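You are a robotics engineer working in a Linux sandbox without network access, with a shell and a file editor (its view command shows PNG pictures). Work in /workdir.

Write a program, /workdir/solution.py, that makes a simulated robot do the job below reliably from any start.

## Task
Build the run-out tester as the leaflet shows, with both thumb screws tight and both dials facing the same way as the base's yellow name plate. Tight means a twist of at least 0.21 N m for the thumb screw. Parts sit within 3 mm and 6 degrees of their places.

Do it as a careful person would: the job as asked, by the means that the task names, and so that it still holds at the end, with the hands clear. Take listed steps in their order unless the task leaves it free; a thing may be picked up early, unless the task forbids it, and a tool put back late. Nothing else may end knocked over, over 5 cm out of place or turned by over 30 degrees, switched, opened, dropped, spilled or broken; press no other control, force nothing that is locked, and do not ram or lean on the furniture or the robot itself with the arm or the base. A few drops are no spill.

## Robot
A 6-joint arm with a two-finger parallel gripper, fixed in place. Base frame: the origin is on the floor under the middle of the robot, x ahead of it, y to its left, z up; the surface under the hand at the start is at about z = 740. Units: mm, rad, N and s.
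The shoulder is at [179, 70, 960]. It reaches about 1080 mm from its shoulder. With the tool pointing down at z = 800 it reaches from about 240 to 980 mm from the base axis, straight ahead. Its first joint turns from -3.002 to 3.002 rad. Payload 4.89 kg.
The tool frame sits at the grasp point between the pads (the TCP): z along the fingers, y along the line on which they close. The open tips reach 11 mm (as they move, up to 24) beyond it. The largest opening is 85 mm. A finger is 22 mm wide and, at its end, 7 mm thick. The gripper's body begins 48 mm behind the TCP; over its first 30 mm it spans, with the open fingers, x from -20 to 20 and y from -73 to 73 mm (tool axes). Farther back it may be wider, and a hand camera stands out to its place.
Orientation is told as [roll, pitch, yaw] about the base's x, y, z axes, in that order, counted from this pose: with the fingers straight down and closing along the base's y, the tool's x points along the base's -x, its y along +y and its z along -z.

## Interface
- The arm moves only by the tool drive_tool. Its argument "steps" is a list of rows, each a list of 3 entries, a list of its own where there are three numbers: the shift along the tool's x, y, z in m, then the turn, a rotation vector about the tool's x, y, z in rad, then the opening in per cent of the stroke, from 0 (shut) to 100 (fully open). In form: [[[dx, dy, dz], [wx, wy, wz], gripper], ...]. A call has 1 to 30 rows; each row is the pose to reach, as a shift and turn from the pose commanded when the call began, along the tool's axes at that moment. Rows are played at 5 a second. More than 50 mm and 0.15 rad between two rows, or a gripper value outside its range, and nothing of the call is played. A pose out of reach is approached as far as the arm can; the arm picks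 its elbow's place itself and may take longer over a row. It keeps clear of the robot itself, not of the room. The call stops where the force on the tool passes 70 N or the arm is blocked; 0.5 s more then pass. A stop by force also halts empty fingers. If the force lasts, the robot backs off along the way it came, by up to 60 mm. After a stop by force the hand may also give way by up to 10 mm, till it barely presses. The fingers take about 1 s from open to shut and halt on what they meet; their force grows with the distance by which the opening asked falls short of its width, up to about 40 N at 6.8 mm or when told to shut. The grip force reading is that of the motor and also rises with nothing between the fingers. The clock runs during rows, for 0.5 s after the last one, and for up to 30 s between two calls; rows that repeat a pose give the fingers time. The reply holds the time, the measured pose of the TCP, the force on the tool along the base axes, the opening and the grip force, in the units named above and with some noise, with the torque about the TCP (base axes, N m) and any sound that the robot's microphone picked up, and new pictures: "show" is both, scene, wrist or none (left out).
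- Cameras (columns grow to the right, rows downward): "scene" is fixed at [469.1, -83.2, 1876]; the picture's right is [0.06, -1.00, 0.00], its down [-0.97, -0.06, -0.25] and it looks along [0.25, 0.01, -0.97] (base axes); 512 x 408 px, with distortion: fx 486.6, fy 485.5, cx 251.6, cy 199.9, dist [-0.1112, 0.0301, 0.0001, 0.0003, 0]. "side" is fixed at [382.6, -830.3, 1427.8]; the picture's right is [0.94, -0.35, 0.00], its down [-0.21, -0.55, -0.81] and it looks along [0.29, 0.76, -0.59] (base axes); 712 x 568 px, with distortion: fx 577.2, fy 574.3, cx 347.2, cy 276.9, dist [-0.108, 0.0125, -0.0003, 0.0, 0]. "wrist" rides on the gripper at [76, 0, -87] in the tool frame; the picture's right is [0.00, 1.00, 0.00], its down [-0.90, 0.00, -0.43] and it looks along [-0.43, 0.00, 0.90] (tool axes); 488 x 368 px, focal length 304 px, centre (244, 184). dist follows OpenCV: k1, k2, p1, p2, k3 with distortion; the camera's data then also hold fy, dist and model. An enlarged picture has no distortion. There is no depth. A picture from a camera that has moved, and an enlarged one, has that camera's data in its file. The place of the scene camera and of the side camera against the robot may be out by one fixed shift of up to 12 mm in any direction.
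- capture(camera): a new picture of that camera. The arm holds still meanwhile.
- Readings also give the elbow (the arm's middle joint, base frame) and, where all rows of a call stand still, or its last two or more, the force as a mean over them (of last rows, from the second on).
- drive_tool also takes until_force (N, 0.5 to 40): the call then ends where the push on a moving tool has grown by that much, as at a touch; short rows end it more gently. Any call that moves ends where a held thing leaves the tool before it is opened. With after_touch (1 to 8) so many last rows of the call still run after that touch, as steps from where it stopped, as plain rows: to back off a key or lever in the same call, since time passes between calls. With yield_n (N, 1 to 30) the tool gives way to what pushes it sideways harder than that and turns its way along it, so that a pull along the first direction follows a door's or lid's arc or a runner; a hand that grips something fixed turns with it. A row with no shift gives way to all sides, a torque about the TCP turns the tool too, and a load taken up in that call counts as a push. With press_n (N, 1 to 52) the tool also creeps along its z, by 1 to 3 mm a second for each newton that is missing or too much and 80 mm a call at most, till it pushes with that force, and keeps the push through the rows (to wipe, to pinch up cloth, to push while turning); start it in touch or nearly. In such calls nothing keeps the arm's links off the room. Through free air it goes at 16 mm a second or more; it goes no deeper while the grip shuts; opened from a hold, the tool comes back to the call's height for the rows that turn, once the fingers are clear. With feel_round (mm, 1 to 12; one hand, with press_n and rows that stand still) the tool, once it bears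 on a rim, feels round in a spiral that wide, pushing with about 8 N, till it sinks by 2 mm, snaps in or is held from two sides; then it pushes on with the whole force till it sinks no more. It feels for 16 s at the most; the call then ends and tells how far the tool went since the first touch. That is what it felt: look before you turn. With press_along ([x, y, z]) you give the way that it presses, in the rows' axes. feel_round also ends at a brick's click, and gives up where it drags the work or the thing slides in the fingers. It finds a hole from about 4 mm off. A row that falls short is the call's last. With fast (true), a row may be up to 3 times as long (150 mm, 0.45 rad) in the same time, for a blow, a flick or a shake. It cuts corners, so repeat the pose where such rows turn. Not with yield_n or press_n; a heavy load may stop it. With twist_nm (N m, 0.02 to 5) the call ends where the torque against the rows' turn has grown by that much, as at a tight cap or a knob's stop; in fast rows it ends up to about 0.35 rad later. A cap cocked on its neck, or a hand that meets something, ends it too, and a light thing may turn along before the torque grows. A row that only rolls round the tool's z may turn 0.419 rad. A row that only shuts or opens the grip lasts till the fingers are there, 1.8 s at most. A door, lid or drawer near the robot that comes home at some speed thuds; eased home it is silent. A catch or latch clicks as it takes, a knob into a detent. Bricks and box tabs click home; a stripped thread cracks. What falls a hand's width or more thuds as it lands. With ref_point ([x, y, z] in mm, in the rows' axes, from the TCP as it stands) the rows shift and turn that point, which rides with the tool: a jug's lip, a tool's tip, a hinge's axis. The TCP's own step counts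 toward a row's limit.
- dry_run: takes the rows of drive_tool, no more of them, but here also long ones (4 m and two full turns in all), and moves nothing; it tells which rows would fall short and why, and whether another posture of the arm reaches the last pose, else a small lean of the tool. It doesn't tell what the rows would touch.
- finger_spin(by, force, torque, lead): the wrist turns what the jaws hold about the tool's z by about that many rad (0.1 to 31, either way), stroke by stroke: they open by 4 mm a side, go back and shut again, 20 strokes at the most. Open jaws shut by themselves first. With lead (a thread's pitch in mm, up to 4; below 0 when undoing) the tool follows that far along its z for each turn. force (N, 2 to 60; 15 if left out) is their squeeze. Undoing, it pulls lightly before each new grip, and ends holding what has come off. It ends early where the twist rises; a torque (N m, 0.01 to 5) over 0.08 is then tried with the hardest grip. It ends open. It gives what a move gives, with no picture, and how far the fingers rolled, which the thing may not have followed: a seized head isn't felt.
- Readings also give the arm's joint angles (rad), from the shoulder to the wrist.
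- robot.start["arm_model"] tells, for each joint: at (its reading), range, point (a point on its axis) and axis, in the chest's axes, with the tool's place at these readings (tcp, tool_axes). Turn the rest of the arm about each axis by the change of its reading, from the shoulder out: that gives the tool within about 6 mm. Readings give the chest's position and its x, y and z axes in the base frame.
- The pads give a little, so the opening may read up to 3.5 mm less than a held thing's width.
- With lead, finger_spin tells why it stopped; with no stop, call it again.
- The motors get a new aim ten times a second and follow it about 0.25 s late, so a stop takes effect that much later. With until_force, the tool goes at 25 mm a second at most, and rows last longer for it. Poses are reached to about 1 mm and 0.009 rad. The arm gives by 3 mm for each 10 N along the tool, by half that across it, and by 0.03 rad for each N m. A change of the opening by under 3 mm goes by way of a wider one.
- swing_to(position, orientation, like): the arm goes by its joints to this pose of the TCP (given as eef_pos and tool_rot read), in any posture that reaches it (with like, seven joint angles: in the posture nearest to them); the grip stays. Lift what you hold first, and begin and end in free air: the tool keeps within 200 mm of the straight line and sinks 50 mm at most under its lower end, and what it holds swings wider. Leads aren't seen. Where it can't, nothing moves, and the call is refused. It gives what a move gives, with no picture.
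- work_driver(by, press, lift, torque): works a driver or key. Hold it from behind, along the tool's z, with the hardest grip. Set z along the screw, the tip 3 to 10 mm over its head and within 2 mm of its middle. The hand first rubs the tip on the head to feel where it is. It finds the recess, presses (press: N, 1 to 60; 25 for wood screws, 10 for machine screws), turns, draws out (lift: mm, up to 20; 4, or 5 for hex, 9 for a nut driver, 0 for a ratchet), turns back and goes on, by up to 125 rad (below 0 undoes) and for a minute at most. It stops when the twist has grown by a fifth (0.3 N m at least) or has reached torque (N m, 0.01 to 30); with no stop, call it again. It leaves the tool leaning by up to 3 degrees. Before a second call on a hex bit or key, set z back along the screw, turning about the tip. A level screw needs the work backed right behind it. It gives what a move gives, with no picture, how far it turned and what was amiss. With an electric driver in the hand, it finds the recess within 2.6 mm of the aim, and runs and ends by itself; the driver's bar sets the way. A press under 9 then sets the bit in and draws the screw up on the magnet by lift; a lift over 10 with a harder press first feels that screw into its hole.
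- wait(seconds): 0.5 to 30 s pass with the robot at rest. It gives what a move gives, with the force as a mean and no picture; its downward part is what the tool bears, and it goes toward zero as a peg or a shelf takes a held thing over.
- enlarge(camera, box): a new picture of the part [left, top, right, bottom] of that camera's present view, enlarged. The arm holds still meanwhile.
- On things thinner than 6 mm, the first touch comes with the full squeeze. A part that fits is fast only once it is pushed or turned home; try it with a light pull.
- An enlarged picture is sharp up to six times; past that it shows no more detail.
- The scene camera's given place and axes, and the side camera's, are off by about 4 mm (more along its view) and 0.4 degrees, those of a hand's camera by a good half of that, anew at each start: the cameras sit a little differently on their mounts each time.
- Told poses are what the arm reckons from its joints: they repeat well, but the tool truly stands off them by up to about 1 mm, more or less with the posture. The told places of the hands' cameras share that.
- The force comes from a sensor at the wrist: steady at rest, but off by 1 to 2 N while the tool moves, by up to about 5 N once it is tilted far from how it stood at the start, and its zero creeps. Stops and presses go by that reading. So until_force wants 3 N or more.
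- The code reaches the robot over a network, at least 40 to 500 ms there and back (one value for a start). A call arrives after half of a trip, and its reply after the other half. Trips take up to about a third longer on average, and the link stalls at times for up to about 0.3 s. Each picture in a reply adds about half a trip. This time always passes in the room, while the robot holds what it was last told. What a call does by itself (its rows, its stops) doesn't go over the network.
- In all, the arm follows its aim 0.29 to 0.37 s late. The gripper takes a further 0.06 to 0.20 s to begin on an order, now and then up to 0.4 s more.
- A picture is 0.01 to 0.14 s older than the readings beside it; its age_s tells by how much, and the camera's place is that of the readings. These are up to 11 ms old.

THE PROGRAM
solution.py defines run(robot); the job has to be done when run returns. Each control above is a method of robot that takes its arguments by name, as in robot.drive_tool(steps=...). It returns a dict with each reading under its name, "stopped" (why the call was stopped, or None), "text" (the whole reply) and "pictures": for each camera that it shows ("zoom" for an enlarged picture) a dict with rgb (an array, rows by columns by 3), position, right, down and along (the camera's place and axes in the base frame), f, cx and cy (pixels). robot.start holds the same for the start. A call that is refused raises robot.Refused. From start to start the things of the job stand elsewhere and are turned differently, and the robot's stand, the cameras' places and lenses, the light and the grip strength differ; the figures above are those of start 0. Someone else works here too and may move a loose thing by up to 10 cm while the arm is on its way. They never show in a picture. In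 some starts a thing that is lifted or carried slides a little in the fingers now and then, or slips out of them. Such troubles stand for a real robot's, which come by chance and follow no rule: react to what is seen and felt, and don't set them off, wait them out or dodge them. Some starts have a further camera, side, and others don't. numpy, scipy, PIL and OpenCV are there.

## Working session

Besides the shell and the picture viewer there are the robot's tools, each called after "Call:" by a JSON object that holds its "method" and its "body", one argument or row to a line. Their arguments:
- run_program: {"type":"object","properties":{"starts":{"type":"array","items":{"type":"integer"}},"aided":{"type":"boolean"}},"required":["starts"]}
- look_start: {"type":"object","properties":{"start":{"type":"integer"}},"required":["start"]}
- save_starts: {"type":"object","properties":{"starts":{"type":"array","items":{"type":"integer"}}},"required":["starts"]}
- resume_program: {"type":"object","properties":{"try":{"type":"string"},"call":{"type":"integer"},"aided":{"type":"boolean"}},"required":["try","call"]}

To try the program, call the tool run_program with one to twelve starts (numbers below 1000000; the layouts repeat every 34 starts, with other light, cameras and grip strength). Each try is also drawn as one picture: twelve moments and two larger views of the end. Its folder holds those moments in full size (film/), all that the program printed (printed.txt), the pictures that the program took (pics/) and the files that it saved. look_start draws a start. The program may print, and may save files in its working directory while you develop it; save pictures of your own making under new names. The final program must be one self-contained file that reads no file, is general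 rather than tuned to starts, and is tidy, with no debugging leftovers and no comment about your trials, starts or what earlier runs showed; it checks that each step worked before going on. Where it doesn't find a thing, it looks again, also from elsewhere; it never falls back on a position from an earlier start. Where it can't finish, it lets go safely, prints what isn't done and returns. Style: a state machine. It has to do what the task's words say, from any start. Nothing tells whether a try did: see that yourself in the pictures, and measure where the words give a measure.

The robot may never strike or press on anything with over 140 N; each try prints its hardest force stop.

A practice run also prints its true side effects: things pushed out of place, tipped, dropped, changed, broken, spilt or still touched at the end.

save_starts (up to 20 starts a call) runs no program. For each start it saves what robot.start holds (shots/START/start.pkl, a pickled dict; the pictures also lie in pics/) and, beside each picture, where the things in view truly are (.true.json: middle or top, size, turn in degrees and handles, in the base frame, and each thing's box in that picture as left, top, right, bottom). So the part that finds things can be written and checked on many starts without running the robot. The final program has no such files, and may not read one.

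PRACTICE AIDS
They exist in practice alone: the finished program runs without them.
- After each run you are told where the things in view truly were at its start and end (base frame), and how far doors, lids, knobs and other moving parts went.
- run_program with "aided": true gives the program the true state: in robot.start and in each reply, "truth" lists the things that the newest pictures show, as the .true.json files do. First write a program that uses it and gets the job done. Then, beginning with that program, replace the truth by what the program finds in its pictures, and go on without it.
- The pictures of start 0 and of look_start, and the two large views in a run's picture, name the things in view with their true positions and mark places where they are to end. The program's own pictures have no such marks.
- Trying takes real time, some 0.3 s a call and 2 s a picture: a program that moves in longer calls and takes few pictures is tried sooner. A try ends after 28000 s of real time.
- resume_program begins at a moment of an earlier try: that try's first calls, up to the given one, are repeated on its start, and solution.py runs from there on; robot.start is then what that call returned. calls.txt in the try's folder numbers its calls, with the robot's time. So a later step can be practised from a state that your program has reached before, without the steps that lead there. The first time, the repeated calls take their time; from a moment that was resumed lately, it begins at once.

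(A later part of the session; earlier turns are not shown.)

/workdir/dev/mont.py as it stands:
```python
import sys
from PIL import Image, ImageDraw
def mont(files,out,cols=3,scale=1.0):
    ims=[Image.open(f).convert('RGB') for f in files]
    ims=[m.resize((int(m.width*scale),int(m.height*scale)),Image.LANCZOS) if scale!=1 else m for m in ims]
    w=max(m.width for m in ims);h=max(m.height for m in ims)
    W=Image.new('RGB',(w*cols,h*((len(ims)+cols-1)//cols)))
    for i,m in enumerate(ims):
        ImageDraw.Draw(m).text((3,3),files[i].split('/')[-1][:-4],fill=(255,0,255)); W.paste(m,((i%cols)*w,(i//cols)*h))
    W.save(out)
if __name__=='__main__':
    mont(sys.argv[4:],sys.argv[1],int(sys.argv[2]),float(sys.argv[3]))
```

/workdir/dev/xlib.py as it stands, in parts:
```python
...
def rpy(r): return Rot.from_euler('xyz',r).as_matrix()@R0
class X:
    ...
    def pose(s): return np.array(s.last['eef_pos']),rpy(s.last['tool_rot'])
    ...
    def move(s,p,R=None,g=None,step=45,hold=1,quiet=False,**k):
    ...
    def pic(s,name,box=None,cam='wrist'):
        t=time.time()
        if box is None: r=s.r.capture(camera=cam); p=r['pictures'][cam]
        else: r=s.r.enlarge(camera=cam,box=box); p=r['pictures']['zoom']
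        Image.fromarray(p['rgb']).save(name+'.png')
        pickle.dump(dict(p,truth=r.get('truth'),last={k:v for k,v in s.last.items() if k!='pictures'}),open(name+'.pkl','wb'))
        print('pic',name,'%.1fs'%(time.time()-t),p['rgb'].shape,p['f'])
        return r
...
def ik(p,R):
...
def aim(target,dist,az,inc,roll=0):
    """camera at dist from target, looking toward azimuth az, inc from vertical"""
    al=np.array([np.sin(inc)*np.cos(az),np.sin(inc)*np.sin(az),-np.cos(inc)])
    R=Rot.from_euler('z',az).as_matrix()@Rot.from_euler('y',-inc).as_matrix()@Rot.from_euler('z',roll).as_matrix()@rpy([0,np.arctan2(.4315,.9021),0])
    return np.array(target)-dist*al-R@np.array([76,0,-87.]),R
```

Call:
{"method": "run_program", "body": {
  "starts": [1,2,3,6,9,18],
  "aided": true
}}

```text
start 1: the program ran to its end; ended at 14 s after 20 calls; force stops 0; side effects: none; picture: runs/005_start1/film.png
truly, at the start (base frame, mm): tester base middle [748.0, -85.0, 753.0], turned -90.0 degrees; steel dowel middle [750.0, 117.0, 756.0], turned -82.0 degrees; steel dowel middle [757.0, 253.0, 756.0], turned -78.0 degrees; steel dowel middle [947.0, 235.0, 756.0], turned 14.0 degrees; steel dowel middle [615.0, 151.0, 756.0], turned 152.0 degrees; brass end stop middle [752.0, 302.0, 769.0], turned 144.0 degrees; vee block middle [501.0, 156.0, 757.0], turned -129.0 degrees; vee block middle [897.0, 384.0, 757.0], turned -8.0 degrees; test bar middle [678.0, -381.0, 746.0], turned -177.0 degrees; bridge pillar middle [623.0, -111.0, 776.0], turned -138.0 degrees; bridge pillar middle [574.0, -297.0, 776.0], turned -48.0 degrees; tester bridge middle [915.0, -99.0, 746.0], turned -91.0 degrees; clamp collar middle [849.0, -192.0, 746.0], turned 58.0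 degrees; clamp collar middle [977.0, -452.0, 746.0], turned -12.0 degrees; brass stem bush middle [695.0, -455.0, 750.0], turned -112.0 degrees; brass stem bush middle [812.0, -632.0, 750.0], turned -55.0 degrees
truly, at the end (base frame, mm): tester base middle [748.0, -85.0, 753.0], turned -90.0 degrees; steel dowel middle [750.0, 117.0, 756.0], turned -82.0 degrees; steel dowel middle [757.0, 253.0, 756.0], turned -78.0 degrees; steel dowel middle [947.0, 235.0, 756.0], turned 14.0 degrees; steel dowel middle [615.0, 151.0, 756.0], turned 152.0 degrees; brass end stop middle [752.0, 302.0, 769.0], turned 144.0 degrees; vee block middle [501.0, 156.0, 757.0], turned -129.0 degrees; vee block middle [897.0, 384.0, 757.0], turned -8.0 degrees; test bar middle [678.0, -381.0, 746.0], turned -177.0 degrees; bridge pillar middle [623.0, -111.0, 776.0], turned -138.0 degrees; bridge pillar middle [574.0, -297.0, 776.0], turned -48.0 degrees; tester bridge middle [915.0, -99.0, 746.0], turned -91.0 degrees; clamp collar middle [849.0, -192.0, 746.0], turned 58.0 degrees; clamp collar middle [977.0, -452.0, 746.0], turned -12.0 degrees; brass stem bush middle [695.0, -455.0, 750.0], turned -112.0 degrees; brass stem bush middle [812.0, -632.0, 750.0], turned -55.0 degrees

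start 2: the program ran to its end; ended at 16 s after 27 calls; force stops 0; side effects: none; picture: runs/005_start2/film.png
truly, at the start (base frame, mm): tester base middle [600.0, -55.0, 753.0], turned -142.0 degrees; steel dowel middle [736.0, 281.0, 756.0], turned 126.0 degrees; steel dowel middle [848.0, 133.0, 756.0], turned -105.0 degrees; steel dowel middle [733.0, 187.0, 756.0], turned -168.0 degrees; steel dowel middle [931.0, 253.0, 756.0], turned 112.0 degrees; brass end stop middle [841.0, 65.0, 755.0], turned 121.0 degrees; vee block middle [944.0, 297.0, 757.0], turned 87.0 degrees; vee block middle [702.0, 394.0, 757.0], turned 1.0 degrees; test bar middle [914.0, -87.0, 746.0], turned 86.0 degrees; bridge pillar middle [507.0, -240.0, 776.0], turned 147.0 degrees; bridge pillar middle [632.0, -397.0, 776.0], turned -103.0 degrees; tester bridge middle [868.0, -35.0, 746.0], turned -90.0 degrees; clamp collar middle [776.0, -539.0, 746.0], turned -77.0 degrees; clamp collar middle [741.0, -417.0, 746.0], turned -32.0 degrees; brass stem bush middle [757.0, -469.0, 750.0], turned 59.0 degrees; brass stem bush middle [746.0, -235.0, 750.0], turned -116.0 degrees
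truly, at the end (base frame, mm): tester base middle [600.0, -55.0, 753.0], turned -142.0 degrees; steel dowel middle [736.0, 281.0, 756.0], turned 126.0 degrees; steel dowel middle [848.0, 133.0, 756.0], turned -105.0 degrees; steel dowel middle [733.0, 187.0, 756.0], turned -168.0 degrees; steel dowel middle [931.0, 253.0, 756.0], turned 112.0 degrees; brass end stop middle [841.0, 65.0, 755.0], turned 121.0 degrees; vee block middle [944.0, 297.0, 757.0], turned 87.0 degrees; vee block middle [702.0, 394.0, 757.0], turned 1.0 degrees; test bar middle [914.0, -87.0, 746.0], turned 86.0 degrees; bridge pillar middle [507.0, -240.0, 776.0], turned 147.0 degrees; bridge pillar middle [632.0, -397.0, 776.0], turned -103.0 degrees; tester bridge middle [868.0, -35.0, 746.0], turned -90.0 degrees; clamp collar middle [776.0, -539.0, 746.0], turned -77.0 degrees; clamp collar middle [741.0, -417.0, 746.0], turned -32.0 degrees; brass stem bush middle [757.0, -469.0, 750.0], turned 59.0 degrees; brass stem bush middle [746.0, -235.0, 750.0], turned -116.0 degrees

start 3: the program ran to its end; ended at 20 s after 24 calls; force stops 0; side effects: none; picture: runs/005_start3/film.png
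truly, at the start (base frame, mm): tester base middle [695.0, 59.0, 753.0], turned -89.0 degrees; steel dowel middle [883.0, 342.0, 756.0], turned 27.0 degrees; steel dowel middle [832.0, 245.0, 756.0], turned 165.0 degrees; steel dowel middle [804.0, 260.0, 756.0], turned 134.0 degrees; steel dowel middle [716.0, 393.0, 756.0], turned 42.0 degrees; brass end stop middle [700.0, 486.0, 769.0], turned -55.0 degrees; vee block middle [548.0, 219.0, 757.0], turned -12.0 degrees; vee block middle [784.0, 190.0, 757.0], turned -170.0 degrees; test bar middle [501.0, -9.0, 746.0], turned 116.0 degrees; bridge pillar middle [764.0, -202.0, 776.0], turned -114.0 degrees; bridge pillar middle [598.0, 163.0, 776.0], turned -100.0 degrees; tester bridge middle [868.0, 65.0, 746.0], turned -90.0 degrees; clamp collar middle [815.0, -453.0, 746.0], turned -26.0 degrees; clamp collar middle [692.0, -288.0, 746.0], turned 149.0 degrees; brass stem bush middle [602.0, -433.0, 750.0], turned 94.0 degrees; brass stem bush middle [587.0, -376.0, 750.0], turned 146.0 degrees
truly, at the end (base frame, mm): tester base middle [695.0, 59.0, 753.0], turned -89.0 degrees; steel dowel middle [883.0, 342.0, 756.0], turned 27.0 degrees; steel dowel middle [832.0, 245.0, 756.0], turned 165.0 degrees; steel dowel middle [804.0, 260.0, 756.0], turned 134.0 degrees; steel dowel middle [716.0, 393.0, 756.0], turned 42.0 degrees; brass end stop middle [700.0, 486.0, 769.0], turned -55.0 degrees; vee block middle [548.0, 219.0, 757.0], turned -12.0 degrees; vee block middle [784.0, 190.0, 757.0], turned -170.0 degrees; test bar middle [501.0, -9.0, 746.0], turned 116.0 degrees; bridge pillar middle [764.0, -202.0, 776.0], turned -114.0 degrees; bridge pillar middle [598.0, 163.0, 776.0], turned -100.0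 degrees; tester bridge middle [868.0, 65.0, 746.0], turned -90.0 degrees; clamp collar middle [815.0, -453.0, 746.0], turned -26.0 degrees; clamp collar middle [692.0, -288.0, 746.0], turned 149.0 degrees; brass stem bush middle [602.0, -433.0, 750.0], turned 94.0 degrees; brass stem bush middle [587.0, -376.0, 750.0], turned 146.0 degrees

start 6: the program ran to its end; ended at 12 s after 20 calls; force stops 0; side effects: none; picture: runs/005_start6/film.png
truly, at the start (base frame, mm): tester base middle [486.0, -84.0, 753.0], turned 138.0 degrees; steel dowel middle [667.0, 294.0, 756.0], turned 93.0 degrees; steel dowel middle [636.0, 227.0, 756.0], turned 42.0 degrees; steel dowel middle [740.0, 47.0, 746.0], turned 175.0 degrees; steel dowel middle [765.0, -19.0, 756.0], turned -89.0 degrees; brass end stop middle [833.0, 297.0, 769.0], turned 29.0 degrees; vee block middle [502.0, 112.0, 757.0], turned 157.0 degrees; vee block middle [966.0, 128.0, 757.0], turned 114.0 degrees; test bar middle [821.0, -105.0, 758.0], turned -78.0 degrees; bridge pillar middle [687.0, -215.0, 776.0], turned 34.0 degrees; bridge pillar middle [864.0, -617.0, 776.0], turned 28.0 degrees; tester bridge middle [811.0, -139.0, 746.0], turned -89.0 degrees; clamp collar middle [619.0, -536.0, 746.0], turned -44.0 degrees; clamp collar middle [727.0, -336.0, 746.0], turned -98.0 degrees; brass stem bush middle [672.0, -644.0, 750.0], turned 31.0 degrees; brass stem bush middle [554.0, -288.0, 750.0], turned 92.0 degrees
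truly, at the end (base frame, mm): tester base middle [486.0, -84.0, 753.0], turned 138.0 degrees; steel dowel middle [667.0, 294.0, 756.0], turned 93.0 degrees; steel dowel middle [636.0, 227.0, 756.0], turned 42.0 degrees; steel dowel middle [740.0, 47.0, 746.0], turned 175.0 degrees; steel dowel middle [765.0, -19.0, 756.0], turned -89.0 degrees; brass end stop middle [833.0, 297.0, 769.0], turned 29.0 degrees; vee block middle [502.0, 112.0, 757.0], turned 157.0 degrees; vee block middle [966.0, 128.0, 757.0], turned 114.0 degrees; test bar middle [821.0, -105.0, 758.0], turned -78.0 degrees; bridge pillar middle [687.0, -215.0, 776.0], turned 34.0 degrees; bridge pillar middle [864.0, -617.0, 776.0], turned 28.0 degrees; tester bridge middle [811.0, -139.0, 746.0], turned -89.0 degrees; clamp collar middle [619.0, -536.0, 746.0], turned -44.0 degrees; clamp collar middle [727.0, -336.0, 746.0], turned -98.0 degrees; brass stem bush middle [672.0, -644.0, 750.0], turned 31.0 degrees; brass stem bush middle [554.0, -288.0, 750.0], turned 92.0 degrees

start 9: the program ran to its end; ended at 13 s after 21 calls; force stops 0; side effects: none; picture: runs/005_start9/film.png
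truly, at the start (base frame, mm): tester base middle [463.0, -21.0, 753.0], turned -157.0 degrees; steel dowel middle [797.0, 289.0, 756.0], turned 39.0 degrees; steel dowel middle [756.0, 363.0, 756.0], turned -169.0 degrees; steel dowel middle [574.0, 371.0, 756.0], turned -168.0 degrees; steel dowel middle [756.0, -29.0, 768.0], turned -50.0 degrees; brass end stop middle [741.0, 19.0, 769.0], turned -61.0 degrees; vee block middle [489.0, 269.0, 757.0], turned 122.0 degrees; vee block middle [829.0, 229.0, 757.0], turned 134.0 degrees; test bar middle [699.0, -35.0, 760.0], turned -90.0 degrees; bridge pillar middle [589.0, -357.0, 776.0], turned -138.0 degrees; bridge pillar middle [484.0, -454.0, 776.0], turned 86.0 degrees; tester bridge middle [767.0, -23.0, 746.0], turned -91.0 degrees; clamp collar middle [826.0, -339.0, 746.0], turned -33.0 degrees; clamp collar middle [527.0, -268.0, 746.0], turned 126.0 degrees; brass stem bush middle [804.0, -281.0, 750.0], turned 29.0 degrees; brass stem bush middle [920.0, -293.0, 750.0], turned 58.0 degrees
truly, at the end (base frame, mm): tester base middle [463.0, -21.0, 753.0], turned -157.0 degrees; steel dowel middle [797.0, 289.0, 756.0], turned 39.0 degrees; steel dowel middle [756.0, 363.0, 756.0], turned -169.0 degrees; steel dowel middle [574.0, 371.0, 756.0], turned -168.0 degrees; steel dowel middle [756.0, -29.0, 768.0], turned -50.0 degrees; brass end stop middle [741.0, 19.0, 769.0], turned -61.0 degrees; vee block middle [489.0, 269.0, 757.0], turned 122.0 degrees; vee block middle [829.0, 229.0, 757.0], turned 134.0 degrees; test bar middle [699.0, -35.0, 760.0], turned -90.0 degrees; bridge pillar middle [589.0, -357.0, 776.0], turned -138.0 degrees; bridge pillar middle [484.0, -454.0, 776.0], turned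 86.0 degrees; tester bridge middle [767.0, -23.0, 746.0], turned -91.0 degrees; clamp collar middle [826.0, -339.0, 746.0], turned -33.0 degrees; clamp collar middle [527.0, -268.0, 746.0], turned 126.0 degrees; brass stem bush middle [804.0, -281.0, 750.0], turned 29.0 degrees; brass stem bush middle [920.0, -293.0, 750.0], turned 58.0 degrees

start 18: the program ran to its end; ended at 18 s after 27 calls; force stops 0; side effects: none; picture: runs/005_start18/film.png
truly, at the start (base frame, mm): tester base middle [597.0, 6.0, 753.0], turned 146.0 degrees; steel dowel middle [750.0, 346.0, 756.0], turned 129.0 degrees; steel dowel middle [658.0, 241.0, 756.0], turned 178.0 degrees; steel dowel middle [784.0, 296.0, 756.0], turned -131.0 degrees; steel dowel middle [851.0, 72.0, 756.0], turned 128.0 degrees; brass end stop middle [937.0, 37.0, 748.0], turned 10.0 degrees; vee block middle [978.0, 349.0, 757.0], turned 22.0 degrees; vee block middle [565.0, 183.0, 757.0], turned 64.0 degrees; test bar middle [792.0, -26.0, 746.0], turned 97.0 degrees; bridge pillar middle [745.0, -206.0, 776.0], turned 63.0 degrees; bridge pillar middle [979.0, -335.0, 776.0], turned -32.0 degrees; tester bridge middle [911.0, -80.0, 746.0], turned -87.0 degrees; clamp collar middle [793.0, -446.0, 746.0], turned -17.0 degrees; clamp collar middle [719.0, -570.0, 746.0], turned 29.0 degrees; brass stem bush middle [611.0, -363.0, 750.0], turned 48.0 degrees; brass stem bush middle [513.0, -418.0, 750.0], turned -54.0 degrees
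truly, at the end (base frame, mm): tester base middle [597.0, 6.0, 753.0], turned 146.0 degrees; steel dowel middle [750.0, 346.0, 756.0], turned 129.0 degrees; steel dowel middle [658.0, 241.0, 756.0], turned 178.0 degrees; steel dowel middle [784.0, 296.0, 756.0], turned -131.0 degrees; steel dowel middle [851.0, 72.0, 756.0], turned 128.0 degrees; brass end stop middle [937.0, 37.0, 748.0], turned 10.0 degrees; vee block middle [978.0, 349.0, 757.0], turned 22.0 degrees; vee block middle [565.0, 183.0, 757.0], turned 64.0 degrees; test bar middle [792.0, -26.0, 746.0], turned 97.0 degrees; bridge pillar middle [745.0, -206.0, 776.0], turned 63.0 degrees; bridge pillar middle [979.0, -335.0, 776.0], turned -32.0 degrees; tester bridge middle [911.0, -80.0, 746.0], turned -87.0 degrees; clamp collar middle [793.0, -446.0, 746.0], turned -17.0 degrees; clamp collar middle [719.0, -570.0, 746.0], turned 29.0 degrees; brass stem bush middle [611.0, -363.0, 750.0], turned 48.0 degrees; brass stem bush middle [513.0, -418.0, 750.0], turned -54.0 degrees
```

```bash
cd /workdir; ls runs; ls -l --time-style=full-iso runs/*/log.txt; tail -5 runs/*start18/log.txt | cut -c1-200
```

```text
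002_start0
003_start0
004_start0
005_start1
005_start18
005_start2
005_start3
005_start6
005_start9
-rw-r--r-- 1 agent agent 1141 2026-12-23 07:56:45.520935184 +0000 runs/005_start1/log.txt
-rw-r--r-- 1 agent agent 1372 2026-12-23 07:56:20.761759751 +0000 runs/005_start18/log.txt
-rw-r--r-- 1 agent agent 1371 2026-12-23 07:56:18.902233738 +0000 runs/005_start2/log.txt
-rw-r--r-- 1 agent agent 1273 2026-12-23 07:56:10.137718008 +0000 runs/005_start3/log.txt
-rw-r--r-- 1 agent agent 1134 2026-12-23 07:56:05.234883728 +0000 runs/005_start6/log.txt
-rw-r--r-- 1 agent agent 1172 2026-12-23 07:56:42.229405106 +0000 runs/005_start9/log.txt
pic t18 1.8s (410, 512, 3) 1540.7
pic t19 1.5s (410, 512, 3) 1550.9
pic t20 1.5s (410, 512, 3) 1559.8
pic t21 2.1s (410, 512, 3) 1530.2
pic t22 1.7s (410, 512, 3) 1486.7
```

```bash
cd /workdir; cat > dev/mos0.py <<'E'
import pickle,glob,sys,numpy as np,cv2
def mosaic(d,z=745,s=0.8):
    xs=np.arange(1130,340,-s); ys=np.arange(600,-760,-s)
    G=np.stack(np.broadcast_arrays(xs[:,None],ys[None,:],z),-1).astype(np.float32)
    out=np.zeros(G.shape,np.uint8); best=np.zeros(G.shape[:2],np.float32)
    for f in sorted(glob.glob(d+'/t??.pkl')):
        c=pickle.load(open(f,'rb')); g=G-c['position'].astype(np.float32); w=g@c['along']
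        u=(g@c['right']/w*c['f']+c['cx']).astype(np.float32); v=(g@c['down']/w*c['f']+c['cy']).astype(np.float32)
        H,W=c['rgb'].shape[:2]; m=np.minimum(np.minimum(u,W-1-u),np.minimum(v,H-1-v))
        im=cv2.remap(c['rgb'],u,v,cv2.INTER_LINEAR); k=m>best; out[k]=im[k]; best[k]=m[k]
    return out
if __name__=='__main__':
    cv2.imwrite(sys.argv[2],mosaic(sys.argv[1])[...,::-1])
E
python3 dev/mos0.py runs/005_start2 /tmp/a.png; python3 dev/mos0.py runs/005_start18 /tmp/b.png
```

```text
(no output)
```

View /tmp/a.png

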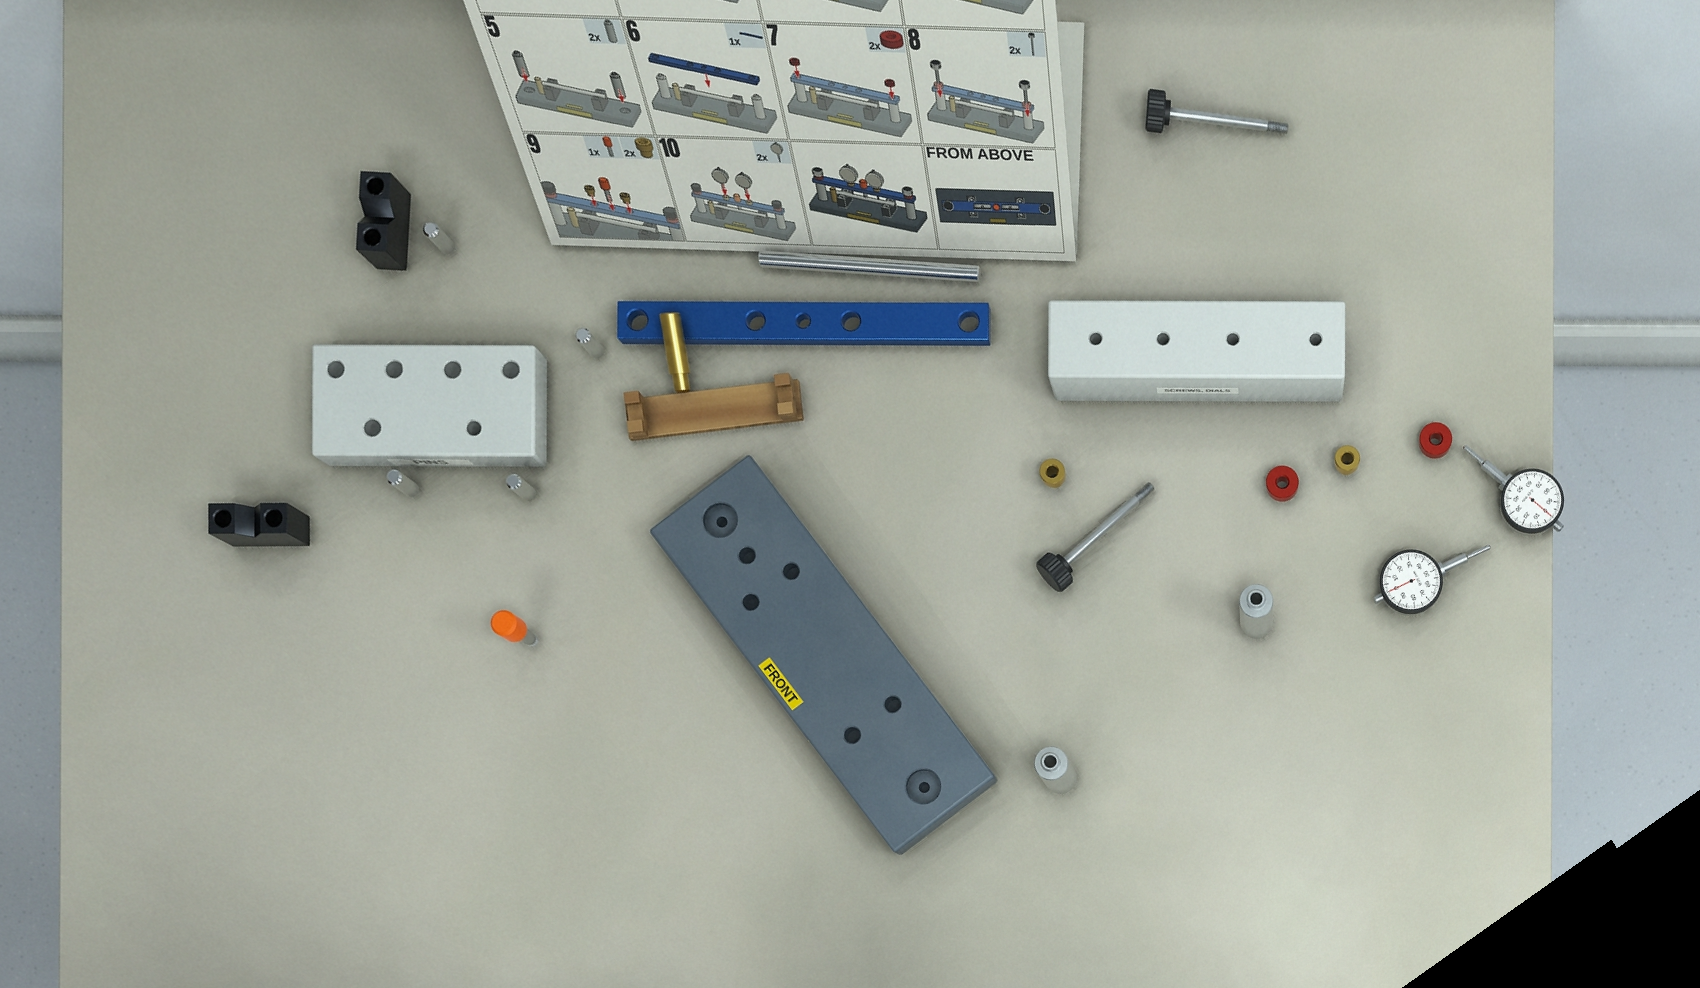

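View /tmp/b.png

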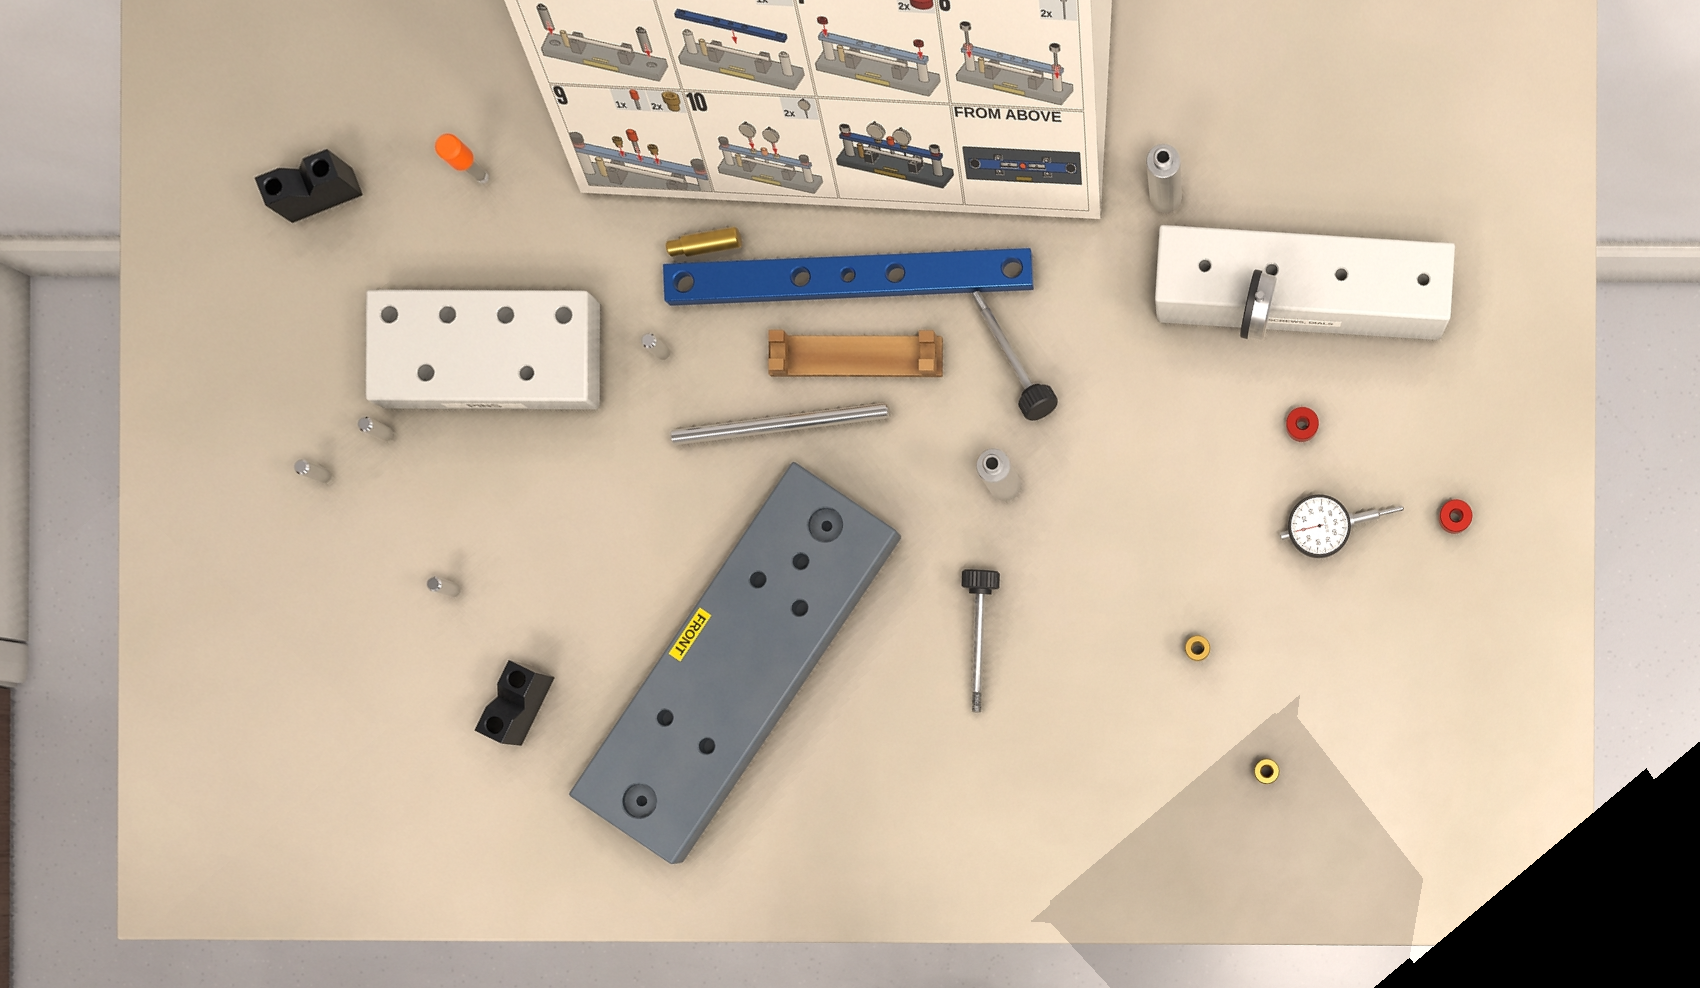

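```bash
cd /workdir; cat dev/xlib.py > solution.py; cat >> solution.py <<'E'
import io,contextlib
def run(robot):
    x=X(robot)
    with open('log.txt','w') as f, contextlib.redirect_stdout(f):
        def shot(n,t,dist,az,inc,z):
            p,R=aim(t,dist,np.radians(az),np.radians(inc))
            print(n,p,ik(p,R))
            q,Q=x.pose(); x.move([q[0],q[1],max(q[2],960)],Q,hold=0,quiet=True)
            x.move([p[0],p[1],max(p[2],960)],R,hold=0,quiet=True); x.move(p,R,hold=3)
            x.pic(n,[244-244/z,184-184/z,244+244/z,184+184/z])
        shot('or_s',[625,180,770],220,15,78,3)
        shot('or_t',[625,180,790],200,15,0,4)
        shot('vee_s',[702,394,757],220,0,78,3)
        shot('vee_t',[702,394,774],200,0,0,3)
        shot('dw_s',[736,281,756],200,35,78,5)
        shot('pil_s',[632,-397,776],200,-70,75,2.4)
        shot('pil_t',[632,-397,810],180,-40,0,4)
        shot('col_s',[741,-417,746],200,20,70,5)
        shot('col_t',[741,-417,750],170,-30,15,4)
        shot('bu_s',[746,-235,750],200,0,78,5)
        shot('bu_t',[746,-235,760],170,-10,0,4)
        shot('scr_t',[700,-275,750],220,-50,0,2)
        shot('scr_s',[700,-275,750],230,40,65,2.2)
        shot('dial_t',[670,-545,755],220,-60,0,2)
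        shot('dial_s',[670,-545,750],230,20,75,2.4)
        shot('es_t',[841,65,755],230,0,15,3)
        shot('br_t',[868,-35,750],300,0,25,1.2)
        shot('br_z',[868,-35,750],200,0,30,2.4)
        shot('br_e',[868,-165,750],200,0,30,4)
        shot('base_t',[600,-55,767],260,-50,0,1)
        shot('base_e',[500,-135,767],170,-30,30,4)
        shot('base_h',[660,-10,767],170,0,25,2.5)
        x.move([560,0,1000],rpy([0,0,0]))
        for i,(yaw,g) in enumerate([(0,100),(0,15),(-1.57,100),(-1.57,15),(-1.57,50)]):
            x.move([600,-100,950],rpy([0,0,yaw-.45]),g=g,hold=6)
            c=robot.start['pictures']['side']; d=np.array([600,-100,1030])-c['position']
            u=c['cx']+c['f']*(d@c['right'])/(d@c['along']); v=c['cy']+c['f']*(d@c['down'])/(d@c['along'])
            x.pic('gr%d'%i,[u-110,v-88,u+110,v+88],'side'); x.pic('gw%d'%i)
E
```

```text
(no output)
```

Call:
{"method": "run_program", "body": {
  "starts": [2],
  "aided": true
}}

```text
start 2: the program ran to its end; ended at 163 s after 104 calls; force stops 0; side effects: none; picture: runs/006_start2/film.png
truly, at the start (base frame, mm): tester base middle [600.0, -55.0, 753.0], turned -142.0 degrees; steel dowel middle [736.0, 281.0, 756.0], turned 126.0 degrees; steel dowel middle [848.0, 133.0, 756.0], turned -105.0 degrees; steel dowel middle [733.0, 187.0, 756.0], turned -168.0 degrees; steel dowel middle [931.0, 253.0, 756.0], turned 112.0 degrees; brass end stop middle [841.0, 65.0, 755.0], turned 121.0 degrees; vee block middle [944.0, 297.0, 757.0], turned 87.0 degrees; vee block middle [702.0, 394.0, 757.0], turned 1.0 degrees; test bar middle [914.0, -87.0, 746.0], turned 86.0 degrees; bridge pillar middle [507.0, -240.0, 776.0], turned 147.0 degrees; bridge pillar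 middle [632.0, -397.0, 776.0], turned -103.0 degrees; tester bridge middle [868.0, -35.0, 746.0], turned -90.0 degrees; clamp collar middle [776.0, -539.0, 746.0], turned -77.0 degrees; clamp collar middle [741.0, -417.0, 746.0], turned -32.0 degrees; brass stem bush middle [757.0, -469.0, 750.0], turned 59.0 degrees; brass stem bush middle [746.0, -235.0, 750.0], turned -116.0 degrees
truly, at the end (base frame, mm): tester base middle [600.0, -55.0, 753.0], turned -142.0 degrees; steel dowel middle [736.0, 281.0, 756.0], turned 126.0 degrees; steel dowel middle [848.0, 133.0, 756.0], turned -105.0 degrees; steel dowel middle [733.0, 187.0, 756.0], turned -168.0 degrees; steel dowel middle [931.0, 253.0, 756.0], turned 112.0 degrees; brass end stop middle [841.0, 65.0, 755.0], turned 121.0 degrees; vee block middle [944.0, 297.0, 757.0], turned 87.0 degrees; vee block middle [702.0, 394.0, 757.0], turned 1.0 degrees; test bar middle [914.0, -87.0, 746.0], turned 86.0 degrees; bridge pillar middle [507.0, -240.0, 776.0], turned 147.0 degrees; bridge pillar middle [632.0, -397.0, 776.0], turned -103.0 degrees; tester bridge middle [868.0, -35.0, 746.0], turned -90.0 degrees; clamp collar middle [776.0, -539.0, 746.0], turned -77.0 degrees; clamp collar middle [741.0, -417.0, 746.0], turned -32.0 degrees; brass stem bush middle [757.0, -469.0, 750.0], turned 59.0 degrees; brass stem bush middle [746.0, -235.0, 750.0], turned -116.0 degrees
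```

```bash
cd /workdir/runs/006_start2; grep -c . log.txt; grep -v "None \[.joints\|^pic\|mean force" log.txt | cut -c1-150 | head -30; python3 ../../dev/mont.py /tmp/a.png 3 1 or_s.png or_t.png vee_s.png vee_t.png dw_s.png pil_s.png pil_t.png col_s.png col_t.png bu_s.png bu_t.png scr_t.png;  python3 ../../dev/mont.py /tmp/b.png 3 1 scr_s.png dial_t.png dial_s.png es_t.png br_t.png br_z.png br_e.png base_e.png base_h.png
```

```text
82
or_s [528.50704682 154.14479112 822.94618747] (np.float64(217.37888412597698), np.float64(893.3158478481096))
or_t [654.96249946 188.02842753 878.72200138] (np.float64(650.8088154570896), np.float64(1139.8029102604385))
vee_s [602.103144   394.         809.94618747] (np.float64(448.50194792471626), np.float64(884.0221832390943))
vee_t [733.019462   394.         862.72200138] (np.float64(787.1351746536798), np.float64(1122.4349643012285))
dw_s [670.19431832 234.92236563 804.78795365] (np.float64(389.7939970318789), np.float64(879.9104071844879))
pil_s [ 605.43514328 -324.01365602  828.92544314] (np.float64(416.51266237226025), np.float64(918.1870669382153))
pil_t [ 655.76228649 -416.93892583  878.72200138] (np.float64(751.9717228553299), np.float64(1140.0552105763995))
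col_s [ 672.62596416 -441.88611384  805.49347117] (np.float64(563.0441316226106), np.float64(960.2813579737415))
col_t [ 753.78610917 -424.38206357  814.74952524] (np.float64(756.8846252842274), np.float64(1070.6908731219978))
bu_s [ 665.66609601 -235.          798.78795365] (np.float64(390.905106148277), np.float64(879.2534355345799))
bu_t [ 776.54820667 -240.38647305  818.72200138] (np.float64(767.0360610537354), np.float64(1078.7235591747758))
scr_t [ 719.93892583 -298.76228649  858.72200138] (np.float64(735.580809045855), np.float64(1119.266173674208))
scr_s [ 627.61700965 -335.73654051  828.28726581] (np.float64(515.3809539718815), np.float64(1024.2907661229924))
dial_t [ 685.509731   -571.8636421   863.72200138] (np.float64(863.6072109907549), np.float64(1124.87969400206))
drive_tool 1.5s t 94.1 [675.3, -533.4, 953.1] [0.145, 0.291, -0.756] F [1.6, -0.7, 1.8] T [0.07, 0.2, 0.08] w 85.1 0.0 None ['out of reach, approached
dial_s [ 569.78345489 -581.4758394   810.69001449] (np.float64(615.0695684421723), np.float64(974.1766508750507))
es_t [840.23498443  65.         877.70507481] (np.float64(738.6681269638851), np.float64(1133.8733314737829))
br_t [816.35581578 -35.         934.14961054] (np.float64(683.0504079320616), np.float64(1177.0962912663185))
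br_z [850.50264141 -35.         842.34523807] (np.float64(671.2613437364454), np.float64(1076.068696802696))
br_e [ 850.50264141 -165.          842.34523807] (np.float64(687.9465488623455), np.float64(1076.436335003013))
base_t [619.93892583 -78.76228649 915.72200138] (np.float64(582.0159249234372), np.float64(1174.1167174738569))
base_e [ 497.83722402 -133.75132071  833.36447595] (np.float64(336.4116381704761), np.float64(1066.923652799322))
base_h [663.29618981 -10.         833.32959823] (np.float64(504.34061799220245), np.float64(1076.2726448693334))
```

View /tmp/a.png

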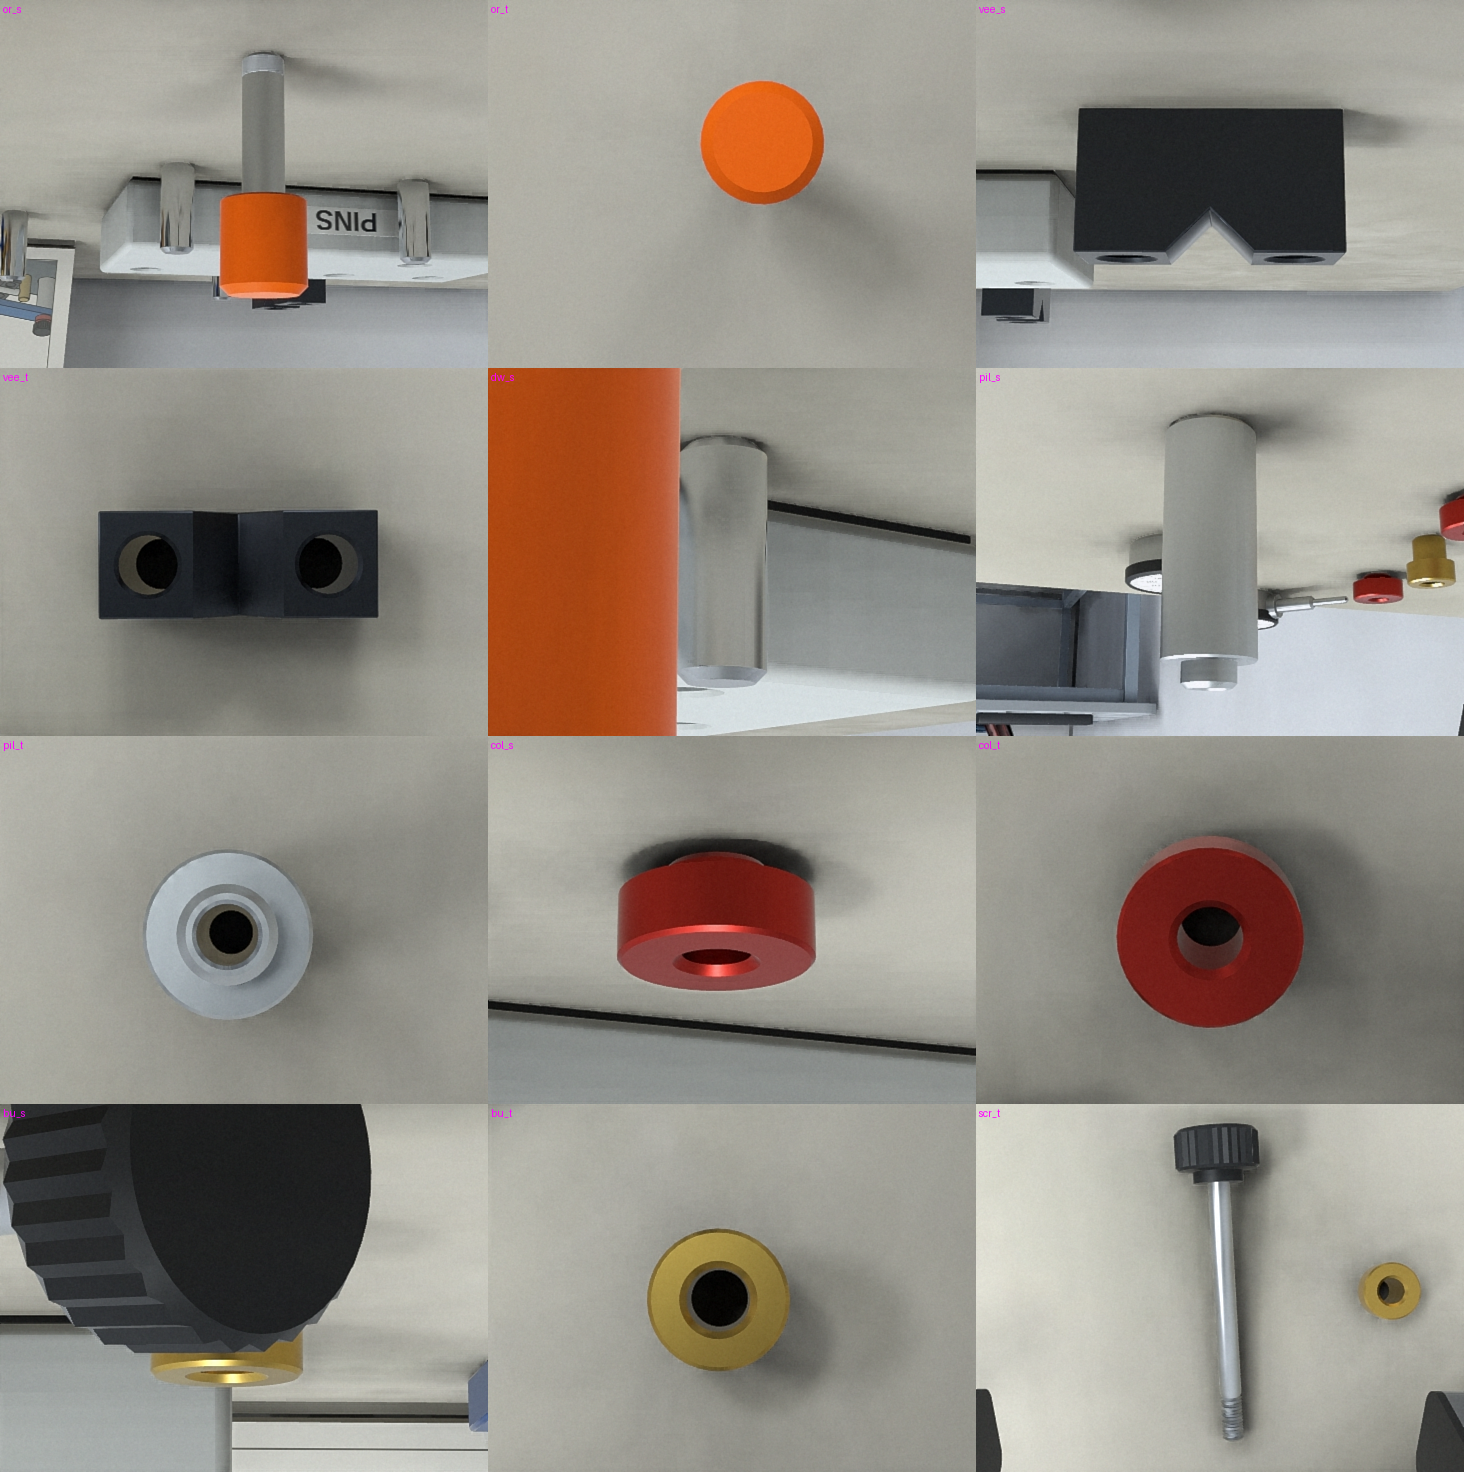

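View /tmp/b.png

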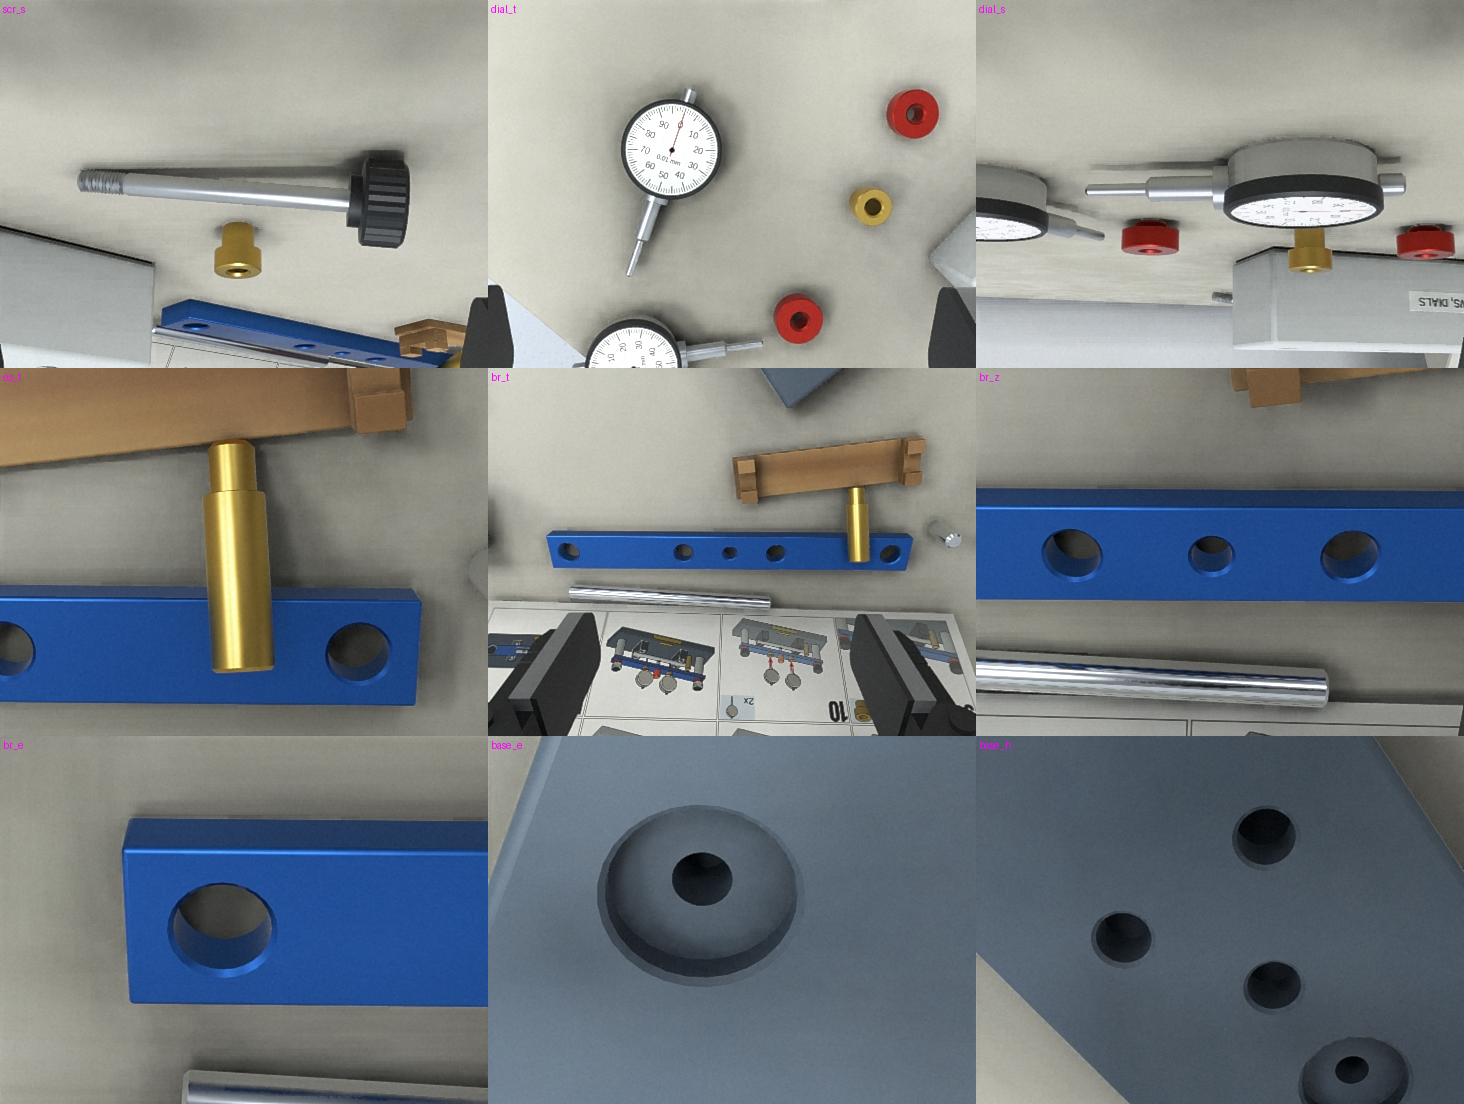

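```bash
cd /workdir; python3 - <<'E'
import pickle,numpy as np,cv2,glob
from scipy.spatial.transform import Rotation as Rot
R0=np.diag([-1.,1,-1])
def rel(p,l):
    R=Rot.from_euler('xyz',l['tool_rot']).as_matrix()@R0
    return R.T@(p['position']-l['eef_pos']), R.T@p['along'], R.T@p['right']
for i in range(8):
    s=pickle.load(open(f'shots/{i}/start.pkl','rb')); p=s['pictures']['wrist']
    g=p['rgb'].max(2)<70
    print(i,*[np.round(v,3) for v in rel(p,s)], p.keys() if i==0 else '')
for f in sorted(glob.glob('runs/006_start2/*_t.pkl'))[:6]:
    p=pickle.load(open(f,'rb')); print(f[-12:],*[np.round(v,3) for v in rel(p,p['last'])],p['f'],p['cx'],p['cy'])
ims=[cv2.resize(pickle.load(open(f'shots/{i}/start.pkl','rb'))['pictures']['wrist']['rgb'][200:320,50:170],None,fx=2,fy=2) for i in range(6)]
cv2.imwrite('/tmp/a.png',np.hstack(ims)[...,::-1])
E
cd runs/006_start2; python3 ../../dev/mont.py /tmp/b.png 3 0.75 gr0.png gr1.png gr2.png gr3.png gw1.png gw4.png
```

```text
0 [ 74.7   0.8 -86.8] [-0.432  0.     0.902] [-0.     1.    -0.001] dict_keys(['position', 'right', 'down', 'along', 'f', 'cx', 'cy', 'age_s', 'rgb'])
1 [ 75.299  -0.675 -87.2  ] [-0.43  -0.     0.903] [0.001 1.    0.001] 
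2 [ 76.2  -0.9 -86.9] [-0.432  0.001  0.902] [ 0.001  1.    -0.001] 
3 [ 75.6  -1.3 -86.8] [-0.43  -0.001  0.903] [-0.001  1.     0.001] 
4 [ 76.2     0.426 -87.101] [-0.43   0.002  0.903] [ 0.001  1.    -0.002] 
5 [ 75.7     0.874 -86.798] [-0.431 -0.003  0.902] [-0.002  1.     0.002] 
6 [ 75.8   0.5 -86.9] [-0.43   0.     0.903] [0.001 1.    0.   ] 
7 [ 76.4   0.4 -86.8] [-0.43   0.001  0.903] [-0.001  1.    -0.001] 
2/base_t.pkl [ 74.958  -1.071 -87.04 ] [-0.432  0.001  0.902] [ 0.001  1.    -0.001] 304.1 244.0 184.0
rt2/br_t.pkl [ 76.183  -1.    -86.618] [-0.433  0.     0.902] [ 0.  1. -0.] 365.0 244.0 184.0
rt2/bu_t.pkl [ 76.036  -1.05  -86.676] [-0.431 -0.     0.902] [0.001 1.    0.001] 1216.5 244.0 184.0
t2/col_t.pkl [ 75.369  -0.934 -87.029] [-0.431  0.002  0.902] [ 0.001  1.    -0.002] 1216.5 244.0 184.0
2/dial_t.pkl [ 75.252  -1.156 -87.213] [-0.431  0.002  0.902] [ 0.002  1.    -0.001] 608.3 244.0 184.0
rt2/es_t.pkl [ 75.986  -0.924 -86.906] [-0.432  0.001  0.902] [ 0.     1.    -0.001] 912.8 244.0 184.0
```

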